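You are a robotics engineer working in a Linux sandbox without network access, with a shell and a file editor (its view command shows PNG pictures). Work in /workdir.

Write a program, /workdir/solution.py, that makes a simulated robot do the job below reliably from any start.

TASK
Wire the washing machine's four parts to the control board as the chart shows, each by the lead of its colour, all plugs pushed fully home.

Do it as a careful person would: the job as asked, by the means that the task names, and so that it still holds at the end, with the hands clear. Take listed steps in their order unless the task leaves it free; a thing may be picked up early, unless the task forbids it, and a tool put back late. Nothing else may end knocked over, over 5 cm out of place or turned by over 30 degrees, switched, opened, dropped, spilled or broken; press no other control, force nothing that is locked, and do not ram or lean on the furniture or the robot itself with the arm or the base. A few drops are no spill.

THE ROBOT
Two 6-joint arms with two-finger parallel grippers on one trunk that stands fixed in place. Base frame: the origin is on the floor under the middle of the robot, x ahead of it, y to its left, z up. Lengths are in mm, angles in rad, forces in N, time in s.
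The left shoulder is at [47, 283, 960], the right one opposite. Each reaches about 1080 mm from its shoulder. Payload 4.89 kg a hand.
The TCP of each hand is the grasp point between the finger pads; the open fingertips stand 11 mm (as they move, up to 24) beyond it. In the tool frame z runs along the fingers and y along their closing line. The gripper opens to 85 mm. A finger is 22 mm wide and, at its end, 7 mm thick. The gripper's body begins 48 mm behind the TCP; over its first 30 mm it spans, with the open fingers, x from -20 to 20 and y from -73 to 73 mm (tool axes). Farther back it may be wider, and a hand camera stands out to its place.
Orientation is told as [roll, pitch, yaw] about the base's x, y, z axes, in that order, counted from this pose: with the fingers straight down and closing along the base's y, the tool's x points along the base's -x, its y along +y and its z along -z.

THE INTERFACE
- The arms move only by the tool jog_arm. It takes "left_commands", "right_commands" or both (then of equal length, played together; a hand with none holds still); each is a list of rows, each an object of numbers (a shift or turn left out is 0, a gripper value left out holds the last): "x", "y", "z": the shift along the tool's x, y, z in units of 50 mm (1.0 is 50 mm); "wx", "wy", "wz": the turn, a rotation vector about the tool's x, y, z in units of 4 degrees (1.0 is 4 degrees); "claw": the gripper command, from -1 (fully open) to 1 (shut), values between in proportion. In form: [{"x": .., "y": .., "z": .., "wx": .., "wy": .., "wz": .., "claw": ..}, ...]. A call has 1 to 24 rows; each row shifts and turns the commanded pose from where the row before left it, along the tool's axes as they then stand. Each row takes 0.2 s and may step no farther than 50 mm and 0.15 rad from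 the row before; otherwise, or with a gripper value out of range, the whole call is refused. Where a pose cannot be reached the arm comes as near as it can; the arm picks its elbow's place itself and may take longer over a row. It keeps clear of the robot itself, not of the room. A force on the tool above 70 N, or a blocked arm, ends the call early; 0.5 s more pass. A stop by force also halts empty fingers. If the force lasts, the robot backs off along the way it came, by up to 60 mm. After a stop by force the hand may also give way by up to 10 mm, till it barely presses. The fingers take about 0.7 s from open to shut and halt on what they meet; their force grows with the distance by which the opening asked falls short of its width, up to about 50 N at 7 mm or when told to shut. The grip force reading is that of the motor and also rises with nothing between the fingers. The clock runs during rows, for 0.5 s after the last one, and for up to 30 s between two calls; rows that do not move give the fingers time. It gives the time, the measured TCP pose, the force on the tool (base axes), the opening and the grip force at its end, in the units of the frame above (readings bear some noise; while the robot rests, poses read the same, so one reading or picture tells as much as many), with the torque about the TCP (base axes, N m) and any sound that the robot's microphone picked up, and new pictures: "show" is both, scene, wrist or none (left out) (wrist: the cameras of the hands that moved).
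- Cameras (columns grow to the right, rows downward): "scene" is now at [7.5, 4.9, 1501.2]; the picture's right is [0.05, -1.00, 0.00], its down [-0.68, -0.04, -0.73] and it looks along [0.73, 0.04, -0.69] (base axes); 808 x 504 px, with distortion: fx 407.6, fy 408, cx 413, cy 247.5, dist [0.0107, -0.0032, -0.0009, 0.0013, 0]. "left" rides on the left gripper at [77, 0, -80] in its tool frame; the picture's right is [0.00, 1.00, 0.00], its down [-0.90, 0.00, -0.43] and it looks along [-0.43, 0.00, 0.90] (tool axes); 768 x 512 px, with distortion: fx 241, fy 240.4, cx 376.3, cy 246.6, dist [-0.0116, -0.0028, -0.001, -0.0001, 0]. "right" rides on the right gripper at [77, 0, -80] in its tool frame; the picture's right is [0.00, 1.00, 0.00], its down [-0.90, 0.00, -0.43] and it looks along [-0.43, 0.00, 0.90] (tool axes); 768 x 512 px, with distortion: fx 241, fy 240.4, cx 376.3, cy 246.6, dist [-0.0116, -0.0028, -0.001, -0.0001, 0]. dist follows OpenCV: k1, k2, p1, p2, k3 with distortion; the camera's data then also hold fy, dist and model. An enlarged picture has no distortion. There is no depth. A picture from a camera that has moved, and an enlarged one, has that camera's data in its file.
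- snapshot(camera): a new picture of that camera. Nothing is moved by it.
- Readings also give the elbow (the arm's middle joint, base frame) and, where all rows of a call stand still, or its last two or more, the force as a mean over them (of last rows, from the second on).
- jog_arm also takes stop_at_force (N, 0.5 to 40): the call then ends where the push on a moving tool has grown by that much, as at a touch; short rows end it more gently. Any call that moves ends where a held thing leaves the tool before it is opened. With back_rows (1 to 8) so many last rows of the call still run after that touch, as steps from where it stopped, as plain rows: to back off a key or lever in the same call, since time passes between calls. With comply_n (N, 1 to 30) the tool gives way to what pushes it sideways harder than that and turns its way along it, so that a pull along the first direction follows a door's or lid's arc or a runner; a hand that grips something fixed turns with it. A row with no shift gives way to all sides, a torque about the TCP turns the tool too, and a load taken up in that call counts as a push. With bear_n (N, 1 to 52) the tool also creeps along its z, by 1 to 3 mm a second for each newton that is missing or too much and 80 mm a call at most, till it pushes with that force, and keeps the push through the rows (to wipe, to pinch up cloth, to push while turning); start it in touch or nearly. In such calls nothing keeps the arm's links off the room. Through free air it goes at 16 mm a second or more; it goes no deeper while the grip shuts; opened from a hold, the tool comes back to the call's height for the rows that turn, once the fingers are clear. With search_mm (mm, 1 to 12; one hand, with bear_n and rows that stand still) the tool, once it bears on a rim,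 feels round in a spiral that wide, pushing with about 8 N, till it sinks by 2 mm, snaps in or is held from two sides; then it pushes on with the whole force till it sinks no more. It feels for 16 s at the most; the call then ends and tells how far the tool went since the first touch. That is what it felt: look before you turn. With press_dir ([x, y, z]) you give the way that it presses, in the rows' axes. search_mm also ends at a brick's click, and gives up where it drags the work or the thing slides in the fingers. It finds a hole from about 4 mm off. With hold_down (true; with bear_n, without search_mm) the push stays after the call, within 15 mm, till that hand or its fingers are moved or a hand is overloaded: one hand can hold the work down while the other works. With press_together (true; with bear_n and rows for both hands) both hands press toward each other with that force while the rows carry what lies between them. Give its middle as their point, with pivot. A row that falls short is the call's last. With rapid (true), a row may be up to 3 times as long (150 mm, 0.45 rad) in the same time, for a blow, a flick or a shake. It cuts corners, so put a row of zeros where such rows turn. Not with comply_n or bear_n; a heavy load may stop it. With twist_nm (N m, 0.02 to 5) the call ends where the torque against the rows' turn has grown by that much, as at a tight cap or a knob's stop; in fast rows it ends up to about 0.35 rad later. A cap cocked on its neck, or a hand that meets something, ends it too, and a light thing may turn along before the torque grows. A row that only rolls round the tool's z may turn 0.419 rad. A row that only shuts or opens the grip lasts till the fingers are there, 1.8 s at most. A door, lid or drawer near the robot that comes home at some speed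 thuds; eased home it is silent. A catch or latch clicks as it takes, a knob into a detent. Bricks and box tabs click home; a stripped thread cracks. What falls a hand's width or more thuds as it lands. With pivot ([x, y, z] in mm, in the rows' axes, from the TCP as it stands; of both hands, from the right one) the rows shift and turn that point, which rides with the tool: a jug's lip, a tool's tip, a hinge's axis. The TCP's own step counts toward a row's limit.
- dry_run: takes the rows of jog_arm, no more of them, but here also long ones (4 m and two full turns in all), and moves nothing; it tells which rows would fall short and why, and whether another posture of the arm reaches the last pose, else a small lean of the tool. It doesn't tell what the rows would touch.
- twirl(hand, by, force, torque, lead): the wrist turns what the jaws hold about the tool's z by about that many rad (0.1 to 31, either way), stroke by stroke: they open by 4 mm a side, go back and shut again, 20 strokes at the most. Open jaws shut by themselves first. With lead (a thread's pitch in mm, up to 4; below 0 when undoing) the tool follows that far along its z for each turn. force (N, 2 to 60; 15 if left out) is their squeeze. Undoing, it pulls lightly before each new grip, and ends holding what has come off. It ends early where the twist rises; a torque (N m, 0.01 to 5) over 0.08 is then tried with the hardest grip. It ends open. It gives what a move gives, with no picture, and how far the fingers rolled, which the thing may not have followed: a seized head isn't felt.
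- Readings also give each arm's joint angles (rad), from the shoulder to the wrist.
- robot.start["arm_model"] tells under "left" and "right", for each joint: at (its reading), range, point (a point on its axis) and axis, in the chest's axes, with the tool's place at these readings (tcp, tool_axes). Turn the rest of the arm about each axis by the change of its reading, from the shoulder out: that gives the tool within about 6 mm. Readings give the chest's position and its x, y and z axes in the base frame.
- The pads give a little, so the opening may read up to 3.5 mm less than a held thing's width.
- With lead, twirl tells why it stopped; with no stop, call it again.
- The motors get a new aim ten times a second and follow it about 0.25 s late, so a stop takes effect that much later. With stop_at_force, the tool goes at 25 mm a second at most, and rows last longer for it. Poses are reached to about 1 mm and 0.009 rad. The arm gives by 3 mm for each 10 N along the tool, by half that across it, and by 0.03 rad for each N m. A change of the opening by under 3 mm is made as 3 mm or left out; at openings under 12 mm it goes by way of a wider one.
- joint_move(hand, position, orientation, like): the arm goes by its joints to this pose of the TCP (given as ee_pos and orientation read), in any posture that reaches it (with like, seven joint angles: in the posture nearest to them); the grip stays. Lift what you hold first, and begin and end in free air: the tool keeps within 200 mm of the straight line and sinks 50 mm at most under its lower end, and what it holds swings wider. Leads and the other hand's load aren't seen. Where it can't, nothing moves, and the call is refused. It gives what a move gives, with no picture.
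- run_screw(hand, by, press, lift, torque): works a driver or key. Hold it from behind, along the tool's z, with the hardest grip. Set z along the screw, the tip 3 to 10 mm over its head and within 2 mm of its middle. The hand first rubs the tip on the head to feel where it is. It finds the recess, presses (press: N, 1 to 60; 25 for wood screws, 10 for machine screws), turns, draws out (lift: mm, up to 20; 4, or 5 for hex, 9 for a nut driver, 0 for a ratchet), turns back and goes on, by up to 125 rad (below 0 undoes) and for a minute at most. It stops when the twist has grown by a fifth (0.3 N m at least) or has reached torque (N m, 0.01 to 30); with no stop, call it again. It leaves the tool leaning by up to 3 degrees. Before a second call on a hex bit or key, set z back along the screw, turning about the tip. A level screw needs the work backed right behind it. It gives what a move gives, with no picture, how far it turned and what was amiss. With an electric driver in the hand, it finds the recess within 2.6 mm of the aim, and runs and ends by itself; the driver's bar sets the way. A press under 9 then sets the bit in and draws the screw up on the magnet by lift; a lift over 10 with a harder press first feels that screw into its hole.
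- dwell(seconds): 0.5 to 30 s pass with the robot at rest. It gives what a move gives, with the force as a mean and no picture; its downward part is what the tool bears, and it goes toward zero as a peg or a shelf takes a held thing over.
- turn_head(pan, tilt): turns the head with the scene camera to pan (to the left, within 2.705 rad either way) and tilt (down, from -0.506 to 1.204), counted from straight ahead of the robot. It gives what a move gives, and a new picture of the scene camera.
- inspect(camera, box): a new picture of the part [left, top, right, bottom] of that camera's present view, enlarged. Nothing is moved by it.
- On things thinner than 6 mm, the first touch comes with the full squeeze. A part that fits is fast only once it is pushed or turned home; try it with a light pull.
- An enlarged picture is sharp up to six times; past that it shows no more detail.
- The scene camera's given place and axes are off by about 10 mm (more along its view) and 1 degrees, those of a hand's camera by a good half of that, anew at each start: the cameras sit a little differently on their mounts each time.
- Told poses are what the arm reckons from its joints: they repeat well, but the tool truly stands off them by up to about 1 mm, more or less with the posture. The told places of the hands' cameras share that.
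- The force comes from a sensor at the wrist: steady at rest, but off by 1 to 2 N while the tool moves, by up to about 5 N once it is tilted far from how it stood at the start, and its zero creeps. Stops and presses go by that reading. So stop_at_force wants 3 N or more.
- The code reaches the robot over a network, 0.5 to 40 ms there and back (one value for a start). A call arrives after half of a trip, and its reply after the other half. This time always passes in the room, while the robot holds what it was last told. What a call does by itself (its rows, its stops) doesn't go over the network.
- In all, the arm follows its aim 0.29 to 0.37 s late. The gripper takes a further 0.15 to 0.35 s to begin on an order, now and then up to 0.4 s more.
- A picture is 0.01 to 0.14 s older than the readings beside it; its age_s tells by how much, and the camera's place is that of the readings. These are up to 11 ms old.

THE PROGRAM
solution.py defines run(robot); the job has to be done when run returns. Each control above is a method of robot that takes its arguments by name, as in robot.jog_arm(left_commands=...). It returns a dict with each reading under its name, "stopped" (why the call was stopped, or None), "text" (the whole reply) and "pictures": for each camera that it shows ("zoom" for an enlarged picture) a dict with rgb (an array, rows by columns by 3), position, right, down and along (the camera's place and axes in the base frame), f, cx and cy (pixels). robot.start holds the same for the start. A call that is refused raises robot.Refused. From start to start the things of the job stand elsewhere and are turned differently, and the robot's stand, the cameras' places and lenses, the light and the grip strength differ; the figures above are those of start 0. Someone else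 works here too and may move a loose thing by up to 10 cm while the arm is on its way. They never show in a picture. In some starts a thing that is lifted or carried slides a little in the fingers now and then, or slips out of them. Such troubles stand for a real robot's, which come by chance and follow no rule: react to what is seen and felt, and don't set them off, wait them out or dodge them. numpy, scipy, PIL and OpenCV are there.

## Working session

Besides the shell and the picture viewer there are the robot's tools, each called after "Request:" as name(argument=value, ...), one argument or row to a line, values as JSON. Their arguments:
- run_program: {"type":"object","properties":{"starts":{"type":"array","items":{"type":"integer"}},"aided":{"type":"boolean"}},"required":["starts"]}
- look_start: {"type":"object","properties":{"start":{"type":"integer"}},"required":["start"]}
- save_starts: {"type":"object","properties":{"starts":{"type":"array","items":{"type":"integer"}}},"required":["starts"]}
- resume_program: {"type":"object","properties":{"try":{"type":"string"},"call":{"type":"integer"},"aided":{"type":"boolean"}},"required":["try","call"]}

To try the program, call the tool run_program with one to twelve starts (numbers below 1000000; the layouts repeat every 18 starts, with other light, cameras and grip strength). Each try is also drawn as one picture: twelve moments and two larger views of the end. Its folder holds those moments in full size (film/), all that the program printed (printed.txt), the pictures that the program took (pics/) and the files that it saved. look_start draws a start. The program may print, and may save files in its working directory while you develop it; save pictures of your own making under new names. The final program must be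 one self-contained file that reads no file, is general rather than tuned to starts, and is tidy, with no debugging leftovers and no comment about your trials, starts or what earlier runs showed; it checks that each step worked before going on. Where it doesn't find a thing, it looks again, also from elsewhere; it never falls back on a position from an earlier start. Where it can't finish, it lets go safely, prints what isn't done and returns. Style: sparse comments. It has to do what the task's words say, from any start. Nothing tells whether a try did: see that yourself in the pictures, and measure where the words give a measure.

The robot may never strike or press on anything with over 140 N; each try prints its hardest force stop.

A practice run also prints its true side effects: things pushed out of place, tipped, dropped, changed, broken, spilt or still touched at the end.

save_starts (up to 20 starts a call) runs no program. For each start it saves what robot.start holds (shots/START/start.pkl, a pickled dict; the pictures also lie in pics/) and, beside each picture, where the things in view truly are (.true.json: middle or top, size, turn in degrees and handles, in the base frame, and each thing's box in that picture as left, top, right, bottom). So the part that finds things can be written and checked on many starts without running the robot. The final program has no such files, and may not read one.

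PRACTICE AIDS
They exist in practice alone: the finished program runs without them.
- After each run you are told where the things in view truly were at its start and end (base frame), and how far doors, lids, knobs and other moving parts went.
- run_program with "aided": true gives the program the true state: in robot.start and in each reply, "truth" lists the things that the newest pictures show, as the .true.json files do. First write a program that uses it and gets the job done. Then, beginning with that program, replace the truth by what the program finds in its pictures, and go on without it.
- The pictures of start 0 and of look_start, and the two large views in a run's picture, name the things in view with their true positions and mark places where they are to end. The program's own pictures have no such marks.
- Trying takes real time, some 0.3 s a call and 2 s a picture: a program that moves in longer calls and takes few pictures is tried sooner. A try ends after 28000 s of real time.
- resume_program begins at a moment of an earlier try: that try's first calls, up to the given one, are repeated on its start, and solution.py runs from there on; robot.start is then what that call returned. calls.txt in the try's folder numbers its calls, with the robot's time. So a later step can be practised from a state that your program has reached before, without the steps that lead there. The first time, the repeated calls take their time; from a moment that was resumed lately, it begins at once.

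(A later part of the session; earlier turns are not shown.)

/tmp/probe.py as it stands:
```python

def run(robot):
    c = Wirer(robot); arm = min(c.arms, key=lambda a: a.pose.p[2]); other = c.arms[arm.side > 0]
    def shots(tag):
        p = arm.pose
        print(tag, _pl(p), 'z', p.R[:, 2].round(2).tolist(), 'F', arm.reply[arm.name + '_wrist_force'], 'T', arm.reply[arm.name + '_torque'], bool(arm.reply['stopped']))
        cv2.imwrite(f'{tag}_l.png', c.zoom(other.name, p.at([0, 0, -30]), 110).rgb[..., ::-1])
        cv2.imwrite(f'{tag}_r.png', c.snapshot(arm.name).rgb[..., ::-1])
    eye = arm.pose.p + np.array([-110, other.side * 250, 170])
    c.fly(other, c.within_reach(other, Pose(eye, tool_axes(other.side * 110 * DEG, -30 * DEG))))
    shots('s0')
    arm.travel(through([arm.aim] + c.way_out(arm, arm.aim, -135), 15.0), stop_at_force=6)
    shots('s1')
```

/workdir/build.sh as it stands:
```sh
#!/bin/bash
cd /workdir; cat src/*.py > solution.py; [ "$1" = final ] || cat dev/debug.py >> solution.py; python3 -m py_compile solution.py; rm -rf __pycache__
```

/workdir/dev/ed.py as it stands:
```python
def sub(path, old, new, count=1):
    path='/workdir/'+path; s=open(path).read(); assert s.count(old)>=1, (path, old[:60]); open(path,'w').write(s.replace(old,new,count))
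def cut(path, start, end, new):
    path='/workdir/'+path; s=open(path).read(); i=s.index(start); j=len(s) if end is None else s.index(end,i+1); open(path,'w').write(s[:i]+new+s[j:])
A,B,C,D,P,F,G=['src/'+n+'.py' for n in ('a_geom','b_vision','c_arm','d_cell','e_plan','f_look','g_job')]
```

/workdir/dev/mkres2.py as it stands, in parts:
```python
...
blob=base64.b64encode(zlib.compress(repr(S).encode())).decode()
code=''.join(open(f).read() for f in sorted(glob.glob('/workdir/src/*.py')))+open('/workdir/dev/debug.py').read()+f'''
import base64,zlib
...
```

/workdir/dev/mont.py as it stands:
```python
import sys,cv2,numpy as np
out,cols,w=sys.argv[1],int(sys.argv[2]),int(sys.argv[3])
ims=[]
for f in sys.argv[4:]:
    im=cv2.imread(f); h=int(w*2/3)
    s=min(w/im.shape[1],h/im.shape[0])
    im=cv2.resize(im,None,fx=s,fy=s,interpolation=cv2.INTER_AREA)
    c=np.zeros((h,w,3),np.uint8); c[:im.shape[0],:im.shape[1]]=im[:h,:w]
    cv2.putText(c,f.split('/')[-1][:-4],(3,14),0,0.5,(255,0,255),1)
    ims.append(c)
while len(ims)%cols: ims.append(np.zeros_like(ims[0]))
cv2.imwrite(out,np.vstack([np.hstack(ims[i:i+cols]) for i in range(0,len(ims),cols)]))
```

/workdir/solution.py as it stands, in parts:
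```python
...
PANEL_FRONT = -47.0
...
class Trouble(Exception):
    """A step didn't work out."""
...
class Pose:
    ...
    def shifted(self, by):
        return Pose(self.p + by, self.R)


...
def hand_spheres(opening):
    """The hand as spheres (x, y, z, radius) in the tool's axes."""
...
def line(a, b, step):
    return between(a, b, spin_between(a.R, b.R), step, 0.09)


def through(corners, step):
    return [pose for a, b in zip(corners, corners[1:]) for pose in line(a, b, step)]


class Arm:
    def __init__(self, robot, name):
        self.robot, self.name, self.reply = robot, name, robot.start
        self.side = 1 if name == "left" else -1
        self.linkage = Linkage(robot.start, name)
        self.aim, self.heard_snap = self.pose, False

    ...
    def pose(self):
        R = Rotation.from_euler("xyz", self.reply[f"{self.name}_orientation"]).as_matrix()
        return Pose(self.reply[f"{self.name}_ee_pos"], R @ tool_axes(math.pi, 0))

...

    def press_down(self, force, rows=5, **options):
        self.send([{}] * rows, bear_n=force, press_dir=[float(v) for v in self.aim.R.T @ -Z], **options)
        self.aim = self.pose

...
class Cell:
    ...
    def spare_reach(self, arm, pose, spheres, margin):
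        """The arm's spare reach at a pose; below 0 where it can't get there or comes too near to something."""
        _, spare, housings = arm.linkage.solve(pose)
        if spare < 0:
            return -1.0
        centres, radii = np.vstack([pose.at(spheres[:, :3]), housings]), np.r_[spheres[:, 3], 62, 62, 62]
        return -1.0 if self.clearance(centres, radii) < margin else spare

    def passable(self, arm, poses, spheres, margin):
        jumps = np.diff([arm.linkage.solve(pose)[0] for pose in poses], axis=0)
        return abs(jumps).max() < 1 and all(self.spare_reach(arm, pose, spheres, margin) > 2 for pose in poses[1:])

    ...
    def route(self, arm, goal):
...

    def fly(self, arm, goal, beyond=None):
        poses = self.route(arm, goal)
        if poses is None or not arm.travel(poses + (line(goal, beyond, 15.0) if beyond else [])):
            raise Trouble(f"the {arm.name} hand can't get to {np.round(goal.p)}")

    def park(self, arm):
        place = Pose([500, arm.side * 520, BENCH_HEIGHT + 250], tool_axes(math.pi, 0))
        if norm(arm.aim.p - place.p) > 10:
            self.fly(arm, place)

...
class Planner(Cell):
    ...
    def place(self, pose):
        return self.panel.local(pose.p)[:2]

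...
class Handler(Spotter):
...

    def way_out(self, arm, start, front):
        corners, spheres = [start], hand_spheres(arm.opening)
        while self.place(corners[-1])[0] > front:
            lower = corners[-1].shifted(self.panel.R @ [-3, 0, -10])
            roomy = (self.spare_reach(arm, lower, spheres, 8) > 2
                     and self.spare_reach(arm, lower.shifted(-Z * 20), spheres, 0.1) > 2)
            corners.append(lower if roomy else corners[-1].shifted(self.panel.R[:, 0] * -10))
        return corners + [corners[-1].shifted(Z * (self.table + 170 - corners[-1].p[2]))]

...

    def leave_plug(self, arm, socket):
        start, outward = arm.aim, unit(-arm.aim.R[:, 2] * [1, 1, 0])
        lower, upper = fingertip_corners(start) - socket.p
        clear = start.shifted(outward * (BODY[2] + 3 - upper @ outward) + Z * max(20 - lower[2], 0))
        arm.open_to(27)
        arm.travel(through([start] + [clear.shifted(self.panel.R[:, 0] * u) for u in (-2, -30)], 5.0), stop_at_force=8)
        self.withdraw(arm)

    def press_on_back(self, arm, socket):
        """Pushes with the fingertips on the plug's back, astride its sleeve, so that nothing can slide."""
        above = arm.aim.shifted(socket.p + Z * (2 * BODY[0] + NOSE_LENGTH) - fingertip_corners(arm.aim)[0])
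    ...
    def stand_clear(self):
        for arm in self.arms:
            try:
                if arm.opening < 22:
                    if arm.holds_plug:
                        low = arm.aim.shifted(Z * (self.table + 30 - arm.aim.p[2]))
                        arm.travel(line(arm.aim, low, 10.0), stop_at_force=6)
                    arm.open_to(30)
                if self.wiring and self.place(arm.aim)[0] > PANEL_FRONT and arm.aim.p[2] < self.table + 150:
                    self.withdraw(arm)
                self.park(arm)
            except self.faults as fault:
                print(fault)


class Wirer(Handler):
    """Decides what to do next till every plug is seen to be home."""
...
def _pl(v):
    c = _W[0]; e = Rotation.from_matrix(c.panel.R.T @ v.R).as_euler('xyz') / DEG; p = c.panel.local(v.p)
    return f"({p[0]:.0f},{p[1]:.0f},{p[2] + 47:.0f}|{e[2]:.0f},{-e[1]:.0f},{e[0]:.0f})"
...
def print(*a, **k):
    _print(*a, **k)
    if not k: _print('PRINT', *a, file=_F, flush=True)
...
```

Request:
resume_program(
  try="034_start110",
  call=408,
)

```text
start 110: the program ran to its end; ended at 1016 s after 6 calls; force stops 1, the hardest at 90 N; side effects: green washer lead is still touched; picture: runs/037_start110/film.png
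truly, at the start (base frame, mm): red lead middle [789.0, -375.0, 743.0]; red plug middle [750.0, -202.0, 747.0], turned 15.0 degrees; red plug middle [838.0, -544.0, 747.0], turned -165.0 degrees; blue lead middle [658.0, 143.0, 743.0]; blue plug middle [670.0, 319.0, 747.0], turned -4.0 degrees; blue plug middle [647.0, -33.0, 747.0], turned 176.0 degrees; yellow lead middle [678.0, -310.0, 743.0]; yellow plug middle [705.0, -135.0, 747.0], turned -9.0 degrees; yellow plug middle [651.0, -484.0, 747.0], turned 171.0 degrees; green lead middle [664.0, 59.0, 744.0]; green plug middle [655.0, 235.0, 747.0], turned -2.0 degrees; green plug middle [643.0, -118.0, 747.0], turned 178.0 degrees
truly, at the end (base frame, mm): red lead middle [848.0, 42.0, 863.0]; red plug middle [840.0, 165.0, 796.0], turned -1.0 degrees; red plug middle [840.0, -86.0, 796.0], turned 180.0 degrees; blue lead middle [882.0, -29.0, 852.0]; blue plug middle [840.0, 60.0, 796.0], turned 0.0 degrees; blue plug middle [840.0, -134.0, 796.0], turned 180.0 degrees; yellow lead middle [834.0, -163.0, 866.0]; yellow plug middle [840.0, -38.0, 796.0], turned 0.0 degrees; yellow plug middle [840.0, -280.0, 796.0], turned -180.0 degrees; green lead middle [791.0, -282.0, 795.0]; green plug middle [840.0, -182.0, 796.0], turned 0.0 degrees; green plug middle [839.0, -380.0, 796.0], turned -180.0 degrees; wiring chart middle [1154.0, -200.0, 873.0], turned -75.0 degrees
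s0 (-29,-204,91|-89,-32,-180) z [0.0, 0.53, -0.85] F [1.0, 1.3, -1.8] T [-0.01, 0.13, 0.04] False
s1 (-105,-205,52|-89,-32,-179) z [0.01, 0.53, -0.85] F [3.3, 0.0, -0.1] T [-0.06, -0.02, -0.02] True
```

```bash
cd /workdir && R=runs/037_start110 && python3 dev/mont.py /tmp/m.png 2 600 $R/s0_l.png $R/s1_l.png $R/s0_r.png $R/s1_r.png; python3 dev/mkres2.py 110 839.3 -109.8 "(0,1,3,4,5,7)" 252 /tmp/probe.py
```

```text
(no output)
```

View /tmp/m.png

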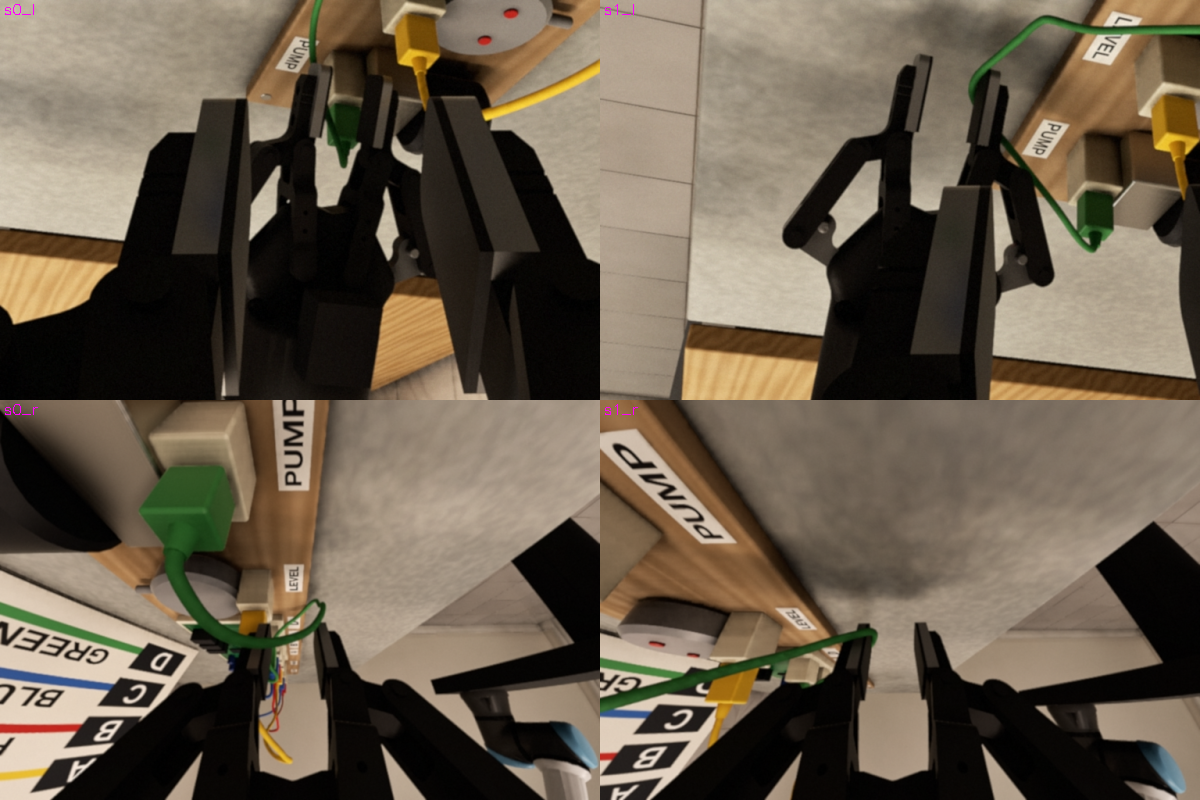

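Request:
resume_program(
  try="034_start110",
  call=252,
)

```text
start 110: the program ran to its end; ended at 636 s after 6 calls; force stops 0; side effects: green washer lead is still touched; picture: runs/038_start110/film.png
truly, at the start (base frame, mm): red lead middle [789.0, -375.0, 743.0]; red plug middle [750.0, -202.0, 747.0], turned 15.0 degrees; red plug middle [838.0, -544.0, 747.0], turned -165.0 degrees; blue lead middle [658.0, 143.0, 743.0]; blue plug middle [670.0, 319.0, 747.0], turned -4.0 degrees; blue plug middle [647.0, -33.0, 747.0], turned 176.0 degrees; yellow lead middle [678.0, -310.0, 743.0]; yellow plug middle [705.0, -135.0, 747.0], turned -9.0 degrees; yellow plug middle [651.0, -484.0, 747.0], turned 171.0 degrees; green lead middle [664.0, 59.0, 744.0]; green plug middle [655.0, 235.0, 747.0], turned -2.0 degrees; green plug middle [643.0, -118.0, 747.0], turned 178.0 degrees
truly, at the end (base frame, mm): red lead middle [790.0, 33.0, 796.0]; red plug middle [720.0, 182.0, 747.0], turned 27.0 degrees; red plug middle [840.0, -86.0, 796.0], turned 180.0 degrees; blue lead middle [881.0, -29.0, 853.0]; blue plug middle [840.0, 60.0, 796.0], turned -1.0 degrees; blue plug middle [840.0, -134.0, 796.0], turned 180.0 degrees; yellow lead middle [678.0, -310.0, 743.0]; yellow plug middle [705.0, -135.0, 747.0], turned -9.0 degrees; yellow plug middle [651.0, -484.0, 747.0], turned 171.0 degrees; green lead middle [785.0, -269.0, 823.0]; green plug middle [839.0, -182.0, 796.0], turned 0.0 degrees; green plug middle [840.0, -380.0, 796.0], turned -180.0 degrees; wiring chart middle [1154.0, -200.0, 873.0], turned -75.0 degrees
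s0 (-30,-8,90|-90,-32,-180) z [0.01, 0.54, -0.84] F [1.0, 1.1, -1.6] T [-0.03, 0.12, 0.04] False
s1 (-99,-9,51|-89,-32,-180) z [-0.01, 0.53, -0.85] F [3.5, 1.4, -1.2] T [-0.1, 0.16, 0.37] True
```

```bash
cd /workdir && R=runs/038_start110 && python3 dev/mont.py /tmp/m.png 2 600 $R/s0_l.png $R/s1_l.png $R/s0_r.png $R/s1_r.png; cp /tmp/final_v10.py solution.py
```

```text
(no output)
```

View /tmp/m.png

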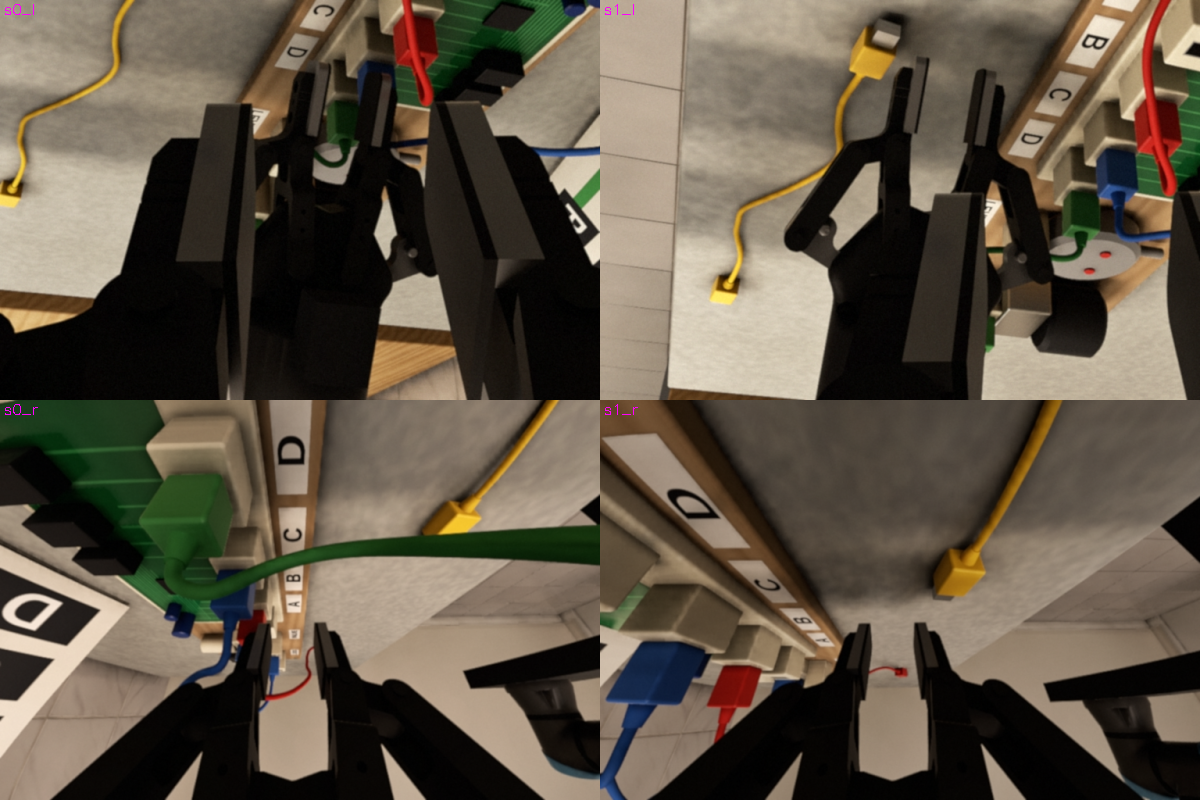

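```bash
cd /workdir && cat > /tmp/edit5.py <<'EOF'
import sys; sys.path.insert(0,'/workdir/dev')
from ed import *
cut(G, "    def way_out(self", "    def leave_plug(", '''    def way_out(self, arm, step, front, sinking):
        corners, spheres = [arm.aim, arm.aim.shifted(step)], hand_spheres(arm.opening)
        while self.place(corners[-1])[0] > front:
            lower = corners[-1].shifted(self.panel.R @ [-3, 0, -10])
            sinks = (sinking and self.spare_reach(arm, lower, spheres, 8) > 2
                     and self.spare_reach(arm, lower.shifted(-Z * 20), spheres, 0.1) > 2)
            corners.append(lower if sinks else corners[-1].shifted(self.panel.R[:, 0] * -10))
        poses = through(corners + [corners[-1].shifted(Z * max(self.table + 170 - corners[-1].p[2], 0))], 15.0)
        return poses if self.passable(arm, [arm.aim] + poses, spheres, -3) else None

    def withdraw(self, arm):
        """Takes the empty hand out from among the leads. They may arch over it or lie before it,
        so at a tug it goes back and tries another way."""
        up, back = Z * max(self.table + 200 - arm.aim.p[2], 20), arm.aim.R[:, 2] * -70
        under, over = (Z * 0, -135, True), (up, -135, False)
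        ways = [under, over] if self.place(arm.aim)[0] > PANEL_FRONT else [over, under]
        ways += [(Z * 24, -175, True), (back, -175, False), (Z * 0, -210, False)]
        arm.caught = True
        for force, way in itertools.product((6, 11, 18), ways):
            start, poses = arm.aim, self.way_out(arm, *way)
            if poses is None:
                continue
            if arm.travel(poses, stop_at_force=force):
                arm.caught = False
                return
            passed = poses[:np.argmin([norm(pose.p - arm.aim.p) for pose in poses])]
            arm.travel(passed[::-1] + [start], stop_at_force=force + 6)
            self.doubtful.update(self.plugged if force > 6 else ())
        self.setbacks["lost"] += 1
        raise Trouble(f"the {arm.name} hand is caught in a lead")

''')
sub(G, "if self.wiring and self.place(arm.aim)[0] > PANEL_FRONT and arm.aim.p[2] < self.table + 150:",
       "if self.plugged and (arm.caught or arm.aim.p[2] < self.table + 150):")
sub(C, "self.aim, self.heard_snap = self.pose, False", "self.aim, self.heard_snap, self.caught = self.pose, False, False")
cut(D, "    def fly(self", "    def park(", '''    def fly(self, arm, goal, beyond=None):
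        poses = None if arm.caught and self.plugged else self.route(arm, goal)
        if poses is not None:
            arm.caught = not arm.travel(poses + (line(goal, beyond, 15.0) if beyond else []))
        if poses is None or arm.caught:
            raise Trouble(f"the {arm.name} hand can't get to {np.round(goal.p)}")

''')
EOF
python3 /tmp/edit5.py; ./build.sh final; python3 /tmp/lint.py; awk 'length>120' solution.py
cat > /tmp/probe2.py <<'EOF'

def run(robot):
    c = Wirer(robot); arm = min(c.arms, key=lambda a: a.pose.p[2])
    tr = arm.travel
    def travel(*a, **kw):
        r = tr(*a, **kw); print(kw, _pl(arm.pose), 'F', arm.reply[arm.name + '_wrist_force'], 'went', r); return r
    arm.travel = travel
    c.withdraw(arm); c.park(arm)
EOF
python3 dev/mkres2.py 110 839.3 -109.8 "(0,1,3,4,5,7)" 252 /tmp/probe2.py
```

```text
unused misses {'normals'}
unused hoist_way {'colour', 'lane'}
never used __matmul__
never used run
attrs unused set()
self attrs undefined {'DIRECTIONS'}
```

Request:
resume_program(
  try="034_start110",
  call=252,
)

```text
start 110: the program ran to its end; ended at 651 s after 4 calls; force stops 0; side effects: none; picture: runs/039_start110/film.png
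truly, at the start (base frame, mm): red lead middle [789.0, -375.0, 743.0]; red plug middle [750.0, -202.0, 747.0], turned 15.0 degrees; red plug middle [838.0, -544.0, 747.0], turned -165.0 degrees; blue lead middle [658.0, 143.0, 743.0]; blue plug middle [670.0, 319.0, 747.0], turned -4.0 degrees; blue plug middle [647.0, -33.0, 747.0], turned 176.0 degrees; yellow lead middle [678.0, -310.0, 743.0]; yellow plug middle [705.0, -135.0, 747.0], turned -9.0 degrees; yellow plug middle [651.0, -484.0, 747.0], turned 171.0 degrees; green lead middle [664.0, 59.0, 744.0]; green plug middle [655.0, 235.0, 747.0], turned -2.0 degrees; green plug middle [643.0, -118.0, 747.0], turned 178.0 degrees
truly, at the end (base frame, mm): red lead middle [790.0, 33.0, 796.0]; red plug middle [720.0, 182.0, 747.0], turned 27.0 degrees; red plug middle [840.0, -86.0, 796.0], turned 180.0 degrees; blue lead middle [881.0, -29.0, 853.0]; blue plug middle [840.0, 60.0, 796.0], turned -1.0 degrees; blue plug middle [840.0, -134.0, 796.0], turned 180.0 degrees; yellow lead middle [678.0, -310.0, 743.0]; yellow plug middle [705.0, -135.0, 747.0], turned -9.0 degrees; yellow plug middle [651.0, -484.0, 747.0], turned 171.0 degrees; green lead middle [793.0, -267.0, 836.0]; green plug middle [839.0, -182.0, 796.0], turned 0.0 degrees; green plug middle [840.0, -380.0, 796.0], turned -180.0 degrees
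{'stop_at_force': 6} (-99,-9,51|-89,-32,-180) F [3.6, 1.4, -0.7] went False
{'stop_at_force': 12} (-30,-10,89|-92,-32,180) F [0.3, 1.2, -1.5] went True
{'stop_at_force': 6} (-140,-10,199|-92,-32,180) F [0.9, 1.1, -1.8] went True
{} (-340,-410,258|180,-0,180) F [0.7, 0.5, -0.8] went True
```

Request:
resume_program(
  try="034_start110",
  call=408,
)

```text
start 110: the program ran to its end; ended at 1031 s after 4 calls; force stops 0; side effects: none; picture: runs/040_start110/film.png
truly, at the start (base frame, mm): red lead middle [789.0, -375.0, 743.0]; red plug middle [750.0, -202.0, 747.0], turned 15.0 degrees; red plug middle [838.0, -544.0, 747.0], turned -165.0 degrees; blue lead middle [658.0, 143.0, 743.0]; blue plug middle [670.0, 319.0, 747.0], turned -4.0 degrees; blue plug middle [647.0, -33.0, 747.0], turned 176.0 degrees; yellow lead middle [678.0, -310.0, 743.0]; yellow plug middle [705.0, -135.0, 747.0], turned -9.0 degrees; yellow plug middle [651.0, -484.0, 747.0], turned 171.0 degrees; green lead middle [664.0, 59.0, 744.0]; green plug middle [655.0, 235.0, 747.0], turned -2.0 degrees; green plug middle [643.0, -118.0, 747.0], turned 178.0 degrees
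truly, at the end (base frame, mm): red lead middle [848.0, 42.0, 863.0]; red plug middle [840.0, 165.0, 796.0], turned -1.0 degrees; red plug middle [840.0, -86.0, 796.0], turned 180.0 degrees; blue lead middle [882.0, -29.0, 852.0]; blue plug middle [840.0, 60.0, 796.0], turned 0.0 degrees; blue plug middle [840.0, -134.0, 796.0], turned 180.0 degrees; yellow lead middle [834.0, -163.0, 866.0]; yellow plug middle [840.0, -38.0, 796.0], turned 0.0 degrees; yellow plug middle [840.0, -280.0, 796.0], turned -180.0 degrees; green lead middle [809.0, -271.0, 788.0]; green plug middle [840.0, -182.0, 796.0], turned 0.0 degrees; green plug middle [839.0, -380.0, 796.0], turned -180.0 degrees
{'stop_at_force': 6} (-107,-205,53|-89,-32,-179) F [3.3, 0.0, -0.1] went False
{'stop_at_force': 12} (-30,-203,88|-90,-32,180) F [0.4, 1.3, -1.9] went True
{'stop_at_force': 6} (-140,-203,196|-90,-32,180) F [1.2, 1.1, -1.1] went True
{} (-340,-409,262|180,-0,180) F [0.0, 0.0, -0.8] went True
```

```bash
cd /workdir && for r in 031_start27 031_start31 027_start51; do echo $r; grep -h 'survey' runs/$r/trace.txt; grep -h push_home runs/$r/trace.txt | awk '{printf "%s:%s ", $1,$5}'; echo; done; python3 dev/mkres2.py 119 839.3 -9.8 "range(8)" 376 /tmp/probe2.py
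```

```text
031_start27
[33 78s] survey  -> [840.1 -10.5 785.2]
[63:4 [90:1 [139:3 [166:0 [194:2 [221:6 [274:5 [307:4 [336:7 
031_start31
[33 79s] survey  -> [839.9 -11.1 786.8]
[64:4 [91:1 [142:3 [169:0 [223:5 [250:7 [279:2 [325:6 
027_start51
[33 77s] survey  -> [840.7 -10.  786.5]
[102:4 [129:1 [179:3 [206:0 [260:5 [287:7 [375:2 [402:6 
```

Request:
resume_program(
  try="034_start119",
  call=376,
)

```text
start 119: the program ran to its end; ended at 986 s after 4 calls; force stops 0; side effects: none; picture: runs/041_start119/film.png
truly, at the start (base frame, mm): red lead middle [723.0, -253.0, 743.0]; red plug middle [723.0, -78.0, 747.0], turned 1.0 degrees; red plug middle [724.0, -427.0, 747.0], turned -178.0 degrees; blue lead middle [682.0, 233.0, 744.0]; blue plug middle [682.0, 409.0, 747.0], turned -1.0 degrees; blue plug middle [673.0, 56.0, 748.0], turned 172.0 degrees; yellow lead middle [713.0, -277.0, 744.0]; yellow plug middle [662.0, -105.0, 747.0], turned 9.0 degrees; yellow plug middle [772.0, -445.0, 747.0], turned -166.0 degrees; green lead middle [681.0, 156.0, 743.0]; green plug middle [715.0, 329.0, 747.0], turned -11.0 degrees; green plug middle [647.0, -16.0, 747.0], turned 170.0 degrees
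truly, at the end (base frame, mm): red lead middle [854.0, 142.0, 858.0]; red plug middle [840.0, 265.0, 796.0], turned 0.0 degrees; red plug middle [840.0, 14.0, 796.0], turned 180.0 degrees; blue lead middle [848.0, 71.0, 878.0]; blue plug middle [840.0, 160.0, 796.0], turned 0.0 degrees; blue plug middle [840.0, -34.0, 796.0], turned 180.0 degrees; yellow lead middle [825.0, -64.0, 864.0]; yellow plug middle [840.0, 62.0, 796.0], turned 0.0 degrees; yellow plug middle [840.0, -180.0, 796.0], turned -179.0 degrees; green lead middle [790.0, -186.0, 809.0]; green plug middle [840.0, -83.0, 796.0], turned 0.0 degrees; green plug middle [839.0, -280.0, 796.0], turned 180.0 degrees
{'stop_at_force': 6} (-76,-205,53|-89,-44,-179) F [3.9, 1.0, 3.8] went False
{'stop_at_force': 12} (-30,-204,90|-89,-44,-179) F [0.5, 0.6, 3.0] went True
{'stop_at_force': 6} (-139,-203,198|-89,-44,-179) F [1.3, 0.5, 2.3] went True
{} (-339,-510,260|-180,-0,-180) F [-0.1, 0.8, 1.2] went True
```

Request:
save_starts(
  starts=[27,31],
)

```text
shots/27: start.pkl, pics/000_scene.true.json, pics/000_right.true.json, pics/000_left.true.json
shots/31: start.pkl, pics/000_scene.true.json, pics/000_right.true.json, pics/000_left.true.json
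```

```bash
cd /workdir && python3 dev/mkres2.py 27 840.1 -10.5 "(4,1,3,0,2,6,5)" 268 /tmp/probe2.py
```

```text
(no output)
```

Request:
resume_program(
  try="031_start27",
  call=268,
)

```text
start 27: the program ran to its end; ended at 737 s after 13 calls; force stops 0; side effects: none; picture: runs/043_start27/film.png
truly, at the start (base frame, mm): red lead middle [754.0, -276.0, 743.0]; red plug middle [745.0, -100.0, 747.0], turned 3.0 degrees; red plug middle [763.0, -452.0, 747.0], turned -177.0 degrees; blue lead middle [640.0, 180.0, 743.0]; blue plug middle [641.0, 356.0, 747.0], turned 0.0 degrees; blue plug middle [640.0, 3.0, 747.0], turned 180.0 degrees; yellow lead middle [680.0, -173.0, 743.0]; yellow plug middle [688.0, 4.0, 747.0], turned -2.0 degrees; yellow plug middle [673.0, -349.0, 747.0], turned 178.0 degrees; green lead middle [766.0, 218.0, 743.0]; green plug middle [817.0, 388.0, 747.0], turned -13.0 degrees; green plug middle [740.0, 44.0, 747.0], turned 167.0 degrees
truly, at the end (base frame, mm): red lead middle [869.0, 144.0, 840.0]; red plug middle [840.0, 265.0, 796.0], turned 0.0 degrees; red plug middle [840.0, 14.0, 796.0], turned 180.0 degrees; blue lead middle [882.0, 74.0, 826.0]; blue plug middle [840.0, 160.0, 796.0], turned 0.0 degrees; blue plug middle [839.0, -34.0, 796.0], turned -180.0 degrees; yellow lead middle [861.0, -58.0, 853.0]; yellow plug middle [840.0, 62.0, 796.0], turned 0.0 degrees; yellow plug middle [840.0, -180.0, 796.0], turned 180.0 degrees; green lead middle [771.0, -190.0, 797.0]; green plug middle [840.0, -82.0, 796.0], turned 0.0 degrees; green plug middle [689.0, -330.0, 747.0], turned 141.0 degrees
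{'stop_at_force': 6} (-17,-36,88|-90,55,-180) F [8.2, 1.3, -0.6] went False
{'stop_at_force': 12} (-17,-36,88|-90,55,-179) F [7.0, 0.9, 0.5] went True
{'stop_at_force': 6} (-18,-37,94|-90,55,180) F [2.7, -0.4, -2.6] went False
{'stop_at_force': 12} (-16,-35,90|-90,55,-180) F [2.2, -0.2, 2.9] went True
{'stop_at_force': 6} (-17,-36,95|-90,55,180) F [1.7, -0.1, -2.8] went False
{'stop_at_force': 12} (-16,-35,91|-91,55,-179) F [1.6, 0.6, 1.1] went True
{'stop_at_force': 6} (-17,-31,92|-91,55,-179) F [3.0, -0.3, -0.4] went False
{'stop_at_force': 12} (-15,-34,92|-91,55,-179) F [1.4, 1.2, 0.1] went True
{'stop_at_force': 6} (-19,-34,91|-91,55,-179) F [5.7, 0.3, -0.6] went False
{'stop_at_force': 12} (-16,-35,92|-90,55,-179) F [1.2, 0.8, -0.5] went True
{'stop_at_force': 11} (-140,-36,169|-90,55,-179) F [0.7, 0.8, -0.6] went True
{} (-340,531,260|180,0,180) F [-0.4, -0.9, 0.5] went True
```

Request:
resume_program(
  try="031_start31",
  call=218,
)

```text
start 31: the program ran to its end; ended at 606 s after 7 calls; force stops 0; side effects: none; picture: runs/044_start31/film.png
truly, at the start (base frame, mm): red lead middle [753.0, -234.0, 743.0]; red plug middle [751.0, -57.0, 747.0], turned 1.0 degrees; red plug middle [755.0, -410.0, 747.0], turned -179.0 degrees; blue lead middle [671.0, 241.0, 743.0]; blue plug middle [660.0, 417.0, 747.0], turned 3.0 degrees; blue plug middle [681.0, 64.0, 747.0], turned -177.0 degrees; yellow lead middle [664.0, -210.0, 743.0]; yellow plug middle [676.0, -34.0, 747.0], turned -4.0 degrees; yellow plug middle [652.0, -386.0, 747.0], turned 176.0 degrees; green lead middle [754.0, 214.0, 743.0]; green plug middle [762.0, 391.0, 747.0], turned -3.0 degrees; green plug middle [745.0, 38.0, 747.0], turned 177.0 degrees
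truly, at the end (base frame, mm): red lead middle [839.0, 137.0, 864.0]; red plug middle [840.0, 264.0, 796.0], turned 0.0 degrees; red plug middle [840.0, 14.0, 796.0], turned 180.0 degrees; blue lead middle [877.0, 74.0, 848.0]; blue plug middle [840.0, 160.0, 796.0], turned 0.0 degrees; blue plug middle [839.0, -35.0, 796.0], turned 180.0 degrees; yellow lead middle [664.0, -210.0, 743.0]; yellow plug middle [676.0, -34.0, 747.0], turned -4.0 degrees; yellow plug middle [652.0, -386.0, 747.0], turned 176.0 degrees; green lead middle [800.0, -200.0, 796.0]; green plug middle [840.0, -82.0, 796.0], turned 0.0 degrees; green plug middle [724.0, -346.0, 747.0], turned 149.0 degrees
{'stop_at_force': 6} (-20,-35,92|89,-50,179) F [6.0, 0.0, 2.7] went False
{'stop_at_force': 12} (-19,-36,93|90,-50,-180) F [3.4, 0.4, 1.2] went True
{'stop_at_force': 6} (-20,-38,149|90,-51,-179) F [0.1, -0.3, -1.1] went False
{'stop_at_force': 12} (-20,-34,98|90,-49,179) F [-1.3, -0.5, 10.0] went True
{'stop_at_force': 6} (-180,-34,167|90,-49,180) F [-0.7, -0.9, 0.7] went True
{} (-338,530,262|180,0,180) F [0.2, -0.4, 0.5] went True
```

```bash
cd /workdir && cat > /tmp/edit6.py <<'EOF'
import sys; sys.path.insert(0,'/workdir/dev')
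from ed import *
cut(G, "        arm.caught = True\n", "    def leave_plug(", '''        for force, way in itertools.product((6, 11, 18), ways):
            poses = self.way_out(arm, *way)
            if poses and arm.feel_along(poses, force):
                return
            self.doubtful.update(self.plugged if poses and force > 6 else ())

''')
sub(G, '''        """Takes the empty hand out from among the leads. They may arch over it or lie before it,
        so at a tug it goes back and tries another way."""
''', '''        """Takes the empty hand out from among the leads, which may arch over it or lie before it."""
''')
sub(G, '''                    self.withdraw(arm)
                self.park(arm)
''', '''                    self.withdraw(arm)
                    self.setbacks["lost"] += arm.caught
                self.park(arm)
''')
sub(C, '''    def press_down(self''', '''    def feel_along(self, poses, force):
        """Follows the poses, but at a tug goes back to where it began."""
        start = self.aim
        self.caught = not self.travel(poses, stop_at_force=force)
        if self.caught:
            passed = poses[:np.argmin([norm(pose.p - self.aim.p) + 100 * norm(pose.R - self.aim.R) for pose in poses])]
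            self.travel(through([self.aim] + passed[::-1] + [start], 18.0), stop_at_force=force + 6)
        return not self.caught

    def press_down(self''')
cut(D, "    def fly(self", "    def park(", '''    def fly(self, arm, goal, beyond=None):
        poses = self.route(arm, goal)
        if poses is not None:
            poses += line(goal, beyond, 15.0) if beyond else []
            arm.caught = not (arm.feel_along(poses, 25) if arm.caught else arm.travel(poses))
        if poses is None or arm.caught:
            raise Trouble(f"the {arm.name} hand can't get to {np.round(goal.p)}")

''')
EOF
python3 /tmp/edit6.py; ./build.sh final; python3 /tmp/lint.py; awk 'length>120' solution.py
cat > /tmp/probe3.py <<'EOF'

def run(robot):
    c = Wirer(robot); arm = min(c.arms, key=lambda a: a.pose.p[2])
    tr = arm.travel
    def travel(*a, **kw):
        r = tr(*a, **kw); print(kw, _pl(arm.pose), 'F', arm.reply[arm.name + '_wrist_force'], 'went', r); return r
    arm.travel = travel
    arm.feel_along(c.way_out(arm, Z * 0, -135, True), 6); print('caught', arm.caught)
    c.park(arm); print('caught', arm.caught)
EOF
python3 dev/mkres2.py 119 839.3 -9.8 "range(8)" 376 /tmp/probe3.py; awk '{printf "%s:%d%s ", $1,$2,substr($4,1,1)}' runs/034_start108/calls.txt | fold -w 220 | head -14
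```

```text
unused misses {'normals'}
unused hoist_way {'lane', 'colour'}
never used run
never used __matmul__
attrs unused set()
self attrs undefined {'DIRECTIONS'}
1:2j 2:6j 3:6i 4:11j 5:11s 6:15j 7:15s 8:19j 9:19s 10:24j 11:24s 12:28j 13:28s 14:33j 15:33s 16:34i 17:34i 18:38j 19:43j 20:43s 21:50j 22:50s 23:54j 24:55s 25:60j 26:60s 27:65j 28:65s 29:70j 30:70s 31:71i 32:71i 33:76j 3
4:76i 35:76i 36:76i 37:80i 38:80i 39:93j 40:93i 41:96j 42:96i 43:99j 44:99i 45:104j 46:109j 47:109i 48:111j 49:113j 50:114j 51:124j 52:126j 53:127j 54:129j 55:133j 56:133i 57:133i 58:142j 59:142i 60:145j 61:145i 62:148j 
63:148i 64:156j 65:157j 66:162j 67:163j 68:163i 69:165j 70:167j 71:169j 72:185j 73:190j 74:191j 75:193j 76:195j 77:199j 78:199i 79:199i 80:208j 81:208i 82:211j 83:211i 84:213j 85:213i 86:216j 87:221j 88:221i 89:223j 90:2
25j 91:226j 92:235j 93:237j 94:238j 95:240j 96:245j 97:245i 98:245i 99:253j 100:253i 101:256j 102:256i 103:259j 104:259i 105:262j 106:267j 107:267i 108:269j 109:271j 110:272j 111:279j 112:281j 113:282j 114:284j 115:289j 
116:289i 117:289i 118:298j 119:298i 120:301j 121:301i 122:303j 123:303i 124:306j 125:311j 126:311i 127:313j 128:315j 129:317j 130:324j 131:326j 132:327j 133:329j 134:334j 135:334i 136:334i 137:342j 138:342i 139:345j 140:
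345i 141:348j 142:348i 143:352j 144:356j 145:356i 146:358j 147:360j 148:361j 149:376j 150:377j 151:379j 152:381j 153:383j 154:388j 155:388i 156:388i 157:395j 158:395i 159:399j 160:399i 161:401j 162:401i 163:404j 164:409j
 165:409i 166:411j 167:413j 168:415j 169:422j 170:424j 171:425j 172:428j 173:432j 174:432i 175:432i 176:441j 177:441i 178:444j 179:444i 180:447j 181:447i 182:453j 183:454j 184:460j 185:461j 186:461i 187:463j 188:465j 189
:465j 190:468j 191:473j 192:473i 193:473i 194:481j 195:481i 196:484j 197:484i 198:486j 199:486i 200:493j 201:494j 202:499j 203:501j 204:501i 205:502j 206:505j 207:505j 208:507j 209:513j 210:513i 211:513i 212:521j 213:521
i 214:525j 215:525i 216:527j 217:527i 218:530j 219:535j 220:535i 221:537j 222:539j 223:540j 224:542j 225:547j 226:547i 227:547i 228:555j 229:555i 230:558j 231:558i 232:561j 233:561i 234:564j 235:569j 236:569i 237:571j 23
8:573j 239:575j 240:581j 241:583j 242:585j 243:587j 244:592j 245:592i 246:592i 247:599j 248:599i 249:602j 250:602i 251:604j 252:604i 253:607j 254:612j 255:612i 256:614j 257:616j 258:617j 259:626j 260:628j 261:629j 262:63
1j 263:636j 264:636i 265:636i 266:644j 267:644i 268:647j 269:647i 270:649j 271:649i 272:652j 273:657j 274:657i 275:658j 276:661j 277:662j 278:671j 279:673j 280:674j 281:676j 282:682j 283:682i 284:682i 285:690j 286:690i 2
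87:693j 288:693i 289:695j 290:695i 291:698j 292:703j 293:703i 294:705j 295:707j 296:708j 297:717j 298:718j 299:718i 300:720j 301:724j 302:727j 303:728j 304:730j 305:731j 306:734j 307:746j 308:747j 309:751j 310:751i 311:7
51i 312:755j 313:755i 314:758j 315:758i 316:761j 317:761i 318:764j 319:769j 320:769i 321:771j 322:773j 323:775j 324:782j 325:783j 326:783i 327:785j 328:789j 329:792j 330:793j 331:795j 332:796j 333:799j 334:811j 335:812j 
336:816j 337:816i 338:816i 339:824j 340:824i 341:828j 342:828i 343:830j 344:830i 345:834j 346:839j 347:839i 348:841j 349:843j 350:844j 351:855j 352:856j 353:856i 354:858j 355:862j 356:865j 357:866j 358:868j 359:869j 360:
```

Request:
resume_program(
  try="034_start119",
  call=376,
)

```text
start 119: the program ran to its end; ended at 996 s after 3 calls; force stops 0; side effects: none; picture: runs/045_start119/film.png
truly, at the start (base frame, mm): red lead middle [723.0, -253.0, 743.0]; red plug middle [723.0, -78.0, 747.0], turned 1.0 degrees; red plug middle [724.0, -427.0, 747.0], turned -178.0 degrees; blue lead middle [682.0, 233.0, 744.0]; blue plug middle [682.0, 409.0, 747.0], turned -1.0 degrees; blue plug middle [673.0, 56.0, 748.0], turned 172.0 degrees; yellow lead middle [713.0, -277.0, 744.0]; yellow plug middle [662.0, -105.0, 747.0], turned 9.0 degrees; yellow plug middle [772.0, -445.0, 747.0], turned -166.0 degrees; green lead middle [681.0, 156.0, 743.0]; green plug middle [715.0, 329.0, 747.0], turned -11.0 degrees; green plug middle [647.0, -16.0, 747.0], turned 170.0 degrees
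truly, at the end (base frame, mm): red lead middle [854.0, 142.0, 858.0]; red plug middle [840.0, 265.0, 796.0], turned 0.0 degrees; red plug middle [840.0, 14.0, 796.0], turned 180.0 degrees; blue lead middle [848.0, 71.0, 878.0]; blue plug middle [840.0, 160.0, 796.0], turned 0.0 degrees; blue plug middle [840.0, -34.0, 796.0], turned 180.0 degrees; yellow lead middle [825.0, -64.0, 864.0]; yellow plug middle [840.0, 62.0, 796.0], turned 0.0 degrees; yellow plug middle [840.0, -180.0, 796.0], turned -179.0 degrees; green lead middle [790.0, -186.0, 809.0]; green plug middle [840.0, -83.0, 796.0], turned 0.0 degrees; green plug middle [839.0, -280.0, 796.0], turned 180.0 degrees
{'stop_at_force': 6} (-76,-205,53|-89,-44,-179) F [3.9, 1.0, 3.8] went False
{'stop_at_force': 12} (-30,-204,90|-89,-44,-179) F [0.5, 0.6, 3.0] went True
caught True
{'stop_at_force': 25} (-338,-510,261|-180,0,180) F [0.1, 1.0, 0.8] went True
caught False
```

View /workdir/runs/034_start108/film.png

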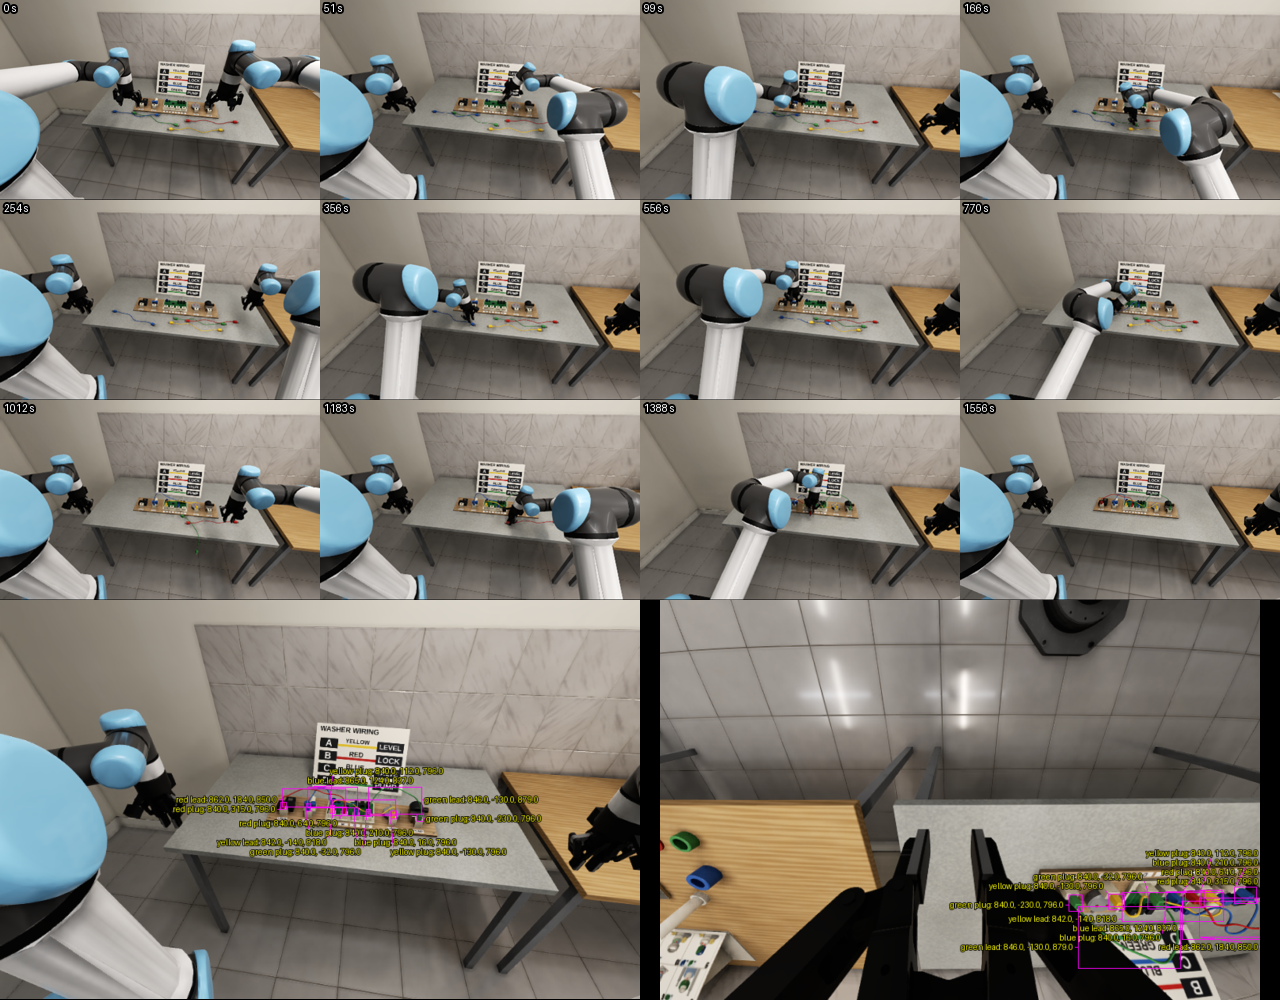

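```bash
cd /workdir && python3 - <<'EOF'
import glob
R='runs/034_start108'
calls=[l.split() for l in open(R+'/calls.txt')]
pc=[c[0] for c in calls if c[3] in('inspect','snapshot')]
pics=sorted(f for f in glob.glob(R+'/pics/*.png') if '/000_' not in f)
print(len(pc),len(pics))
m=dict(zip(map(int,pc),pics))
print(' '.join(m[k] for k in (174,177,186,195,204,213,220,236,245) if k in m), file=open('/tmp/fl','w'))
EOF
python3 dev/mont.py /tmp/m.png 3 500 $(cat /tmp/fl)
```

```text
194 194
```

View /tmp/m.png

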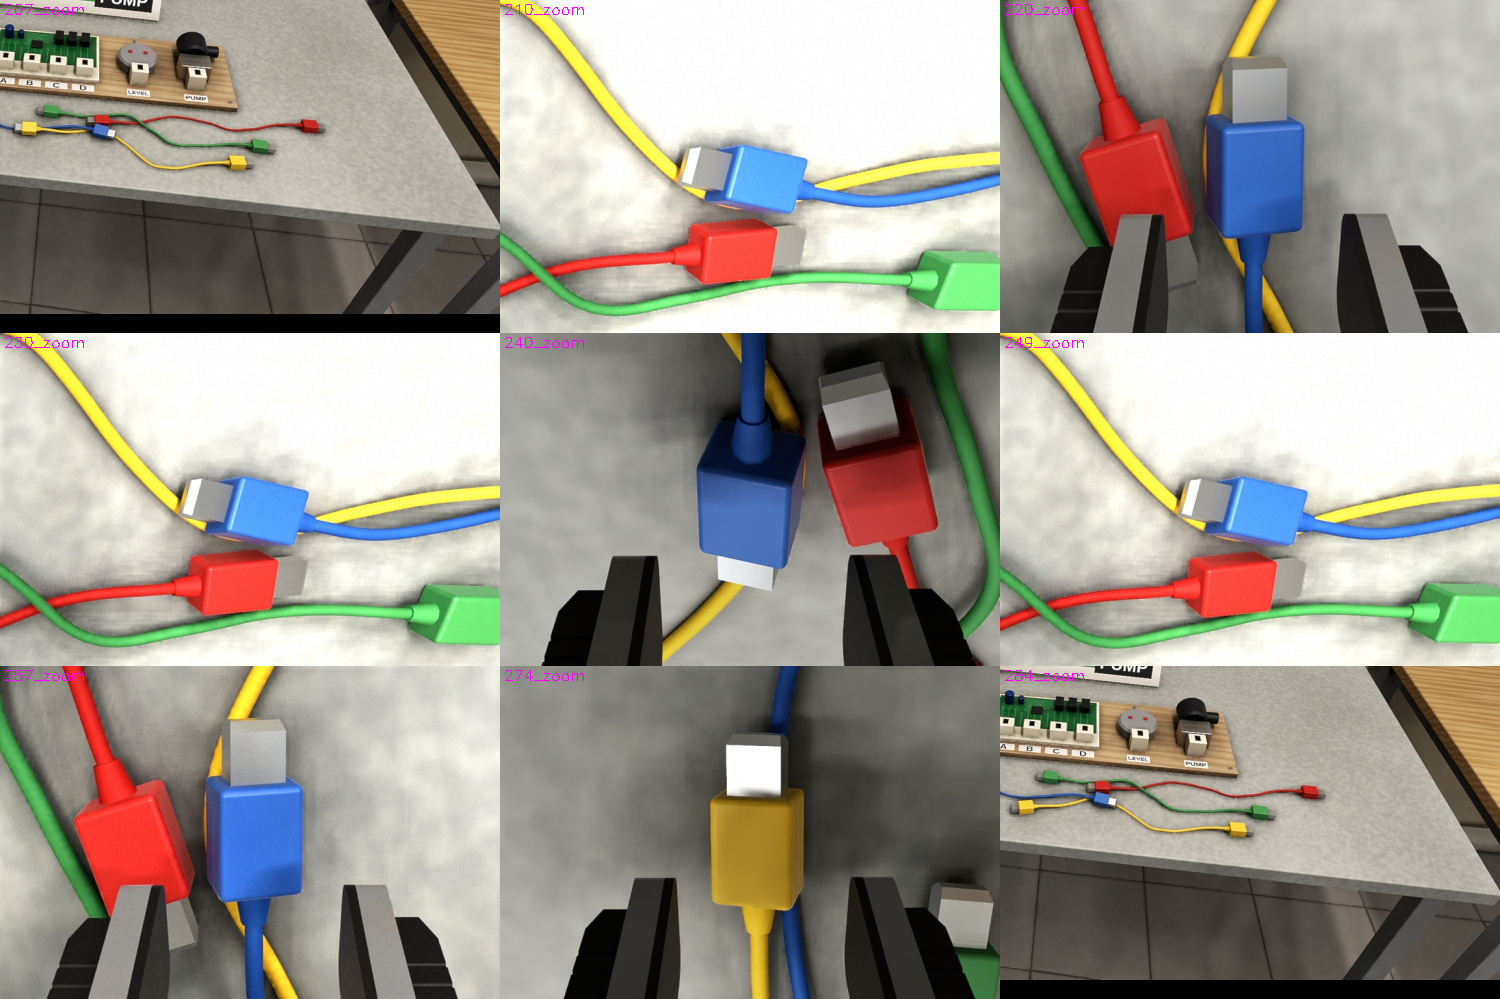

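```bash
cd /workdir && rm -rf /tmp/src_v11 && cp -r src /tmp/src_v11 && ./build.sh
```

```text
(no output)
```

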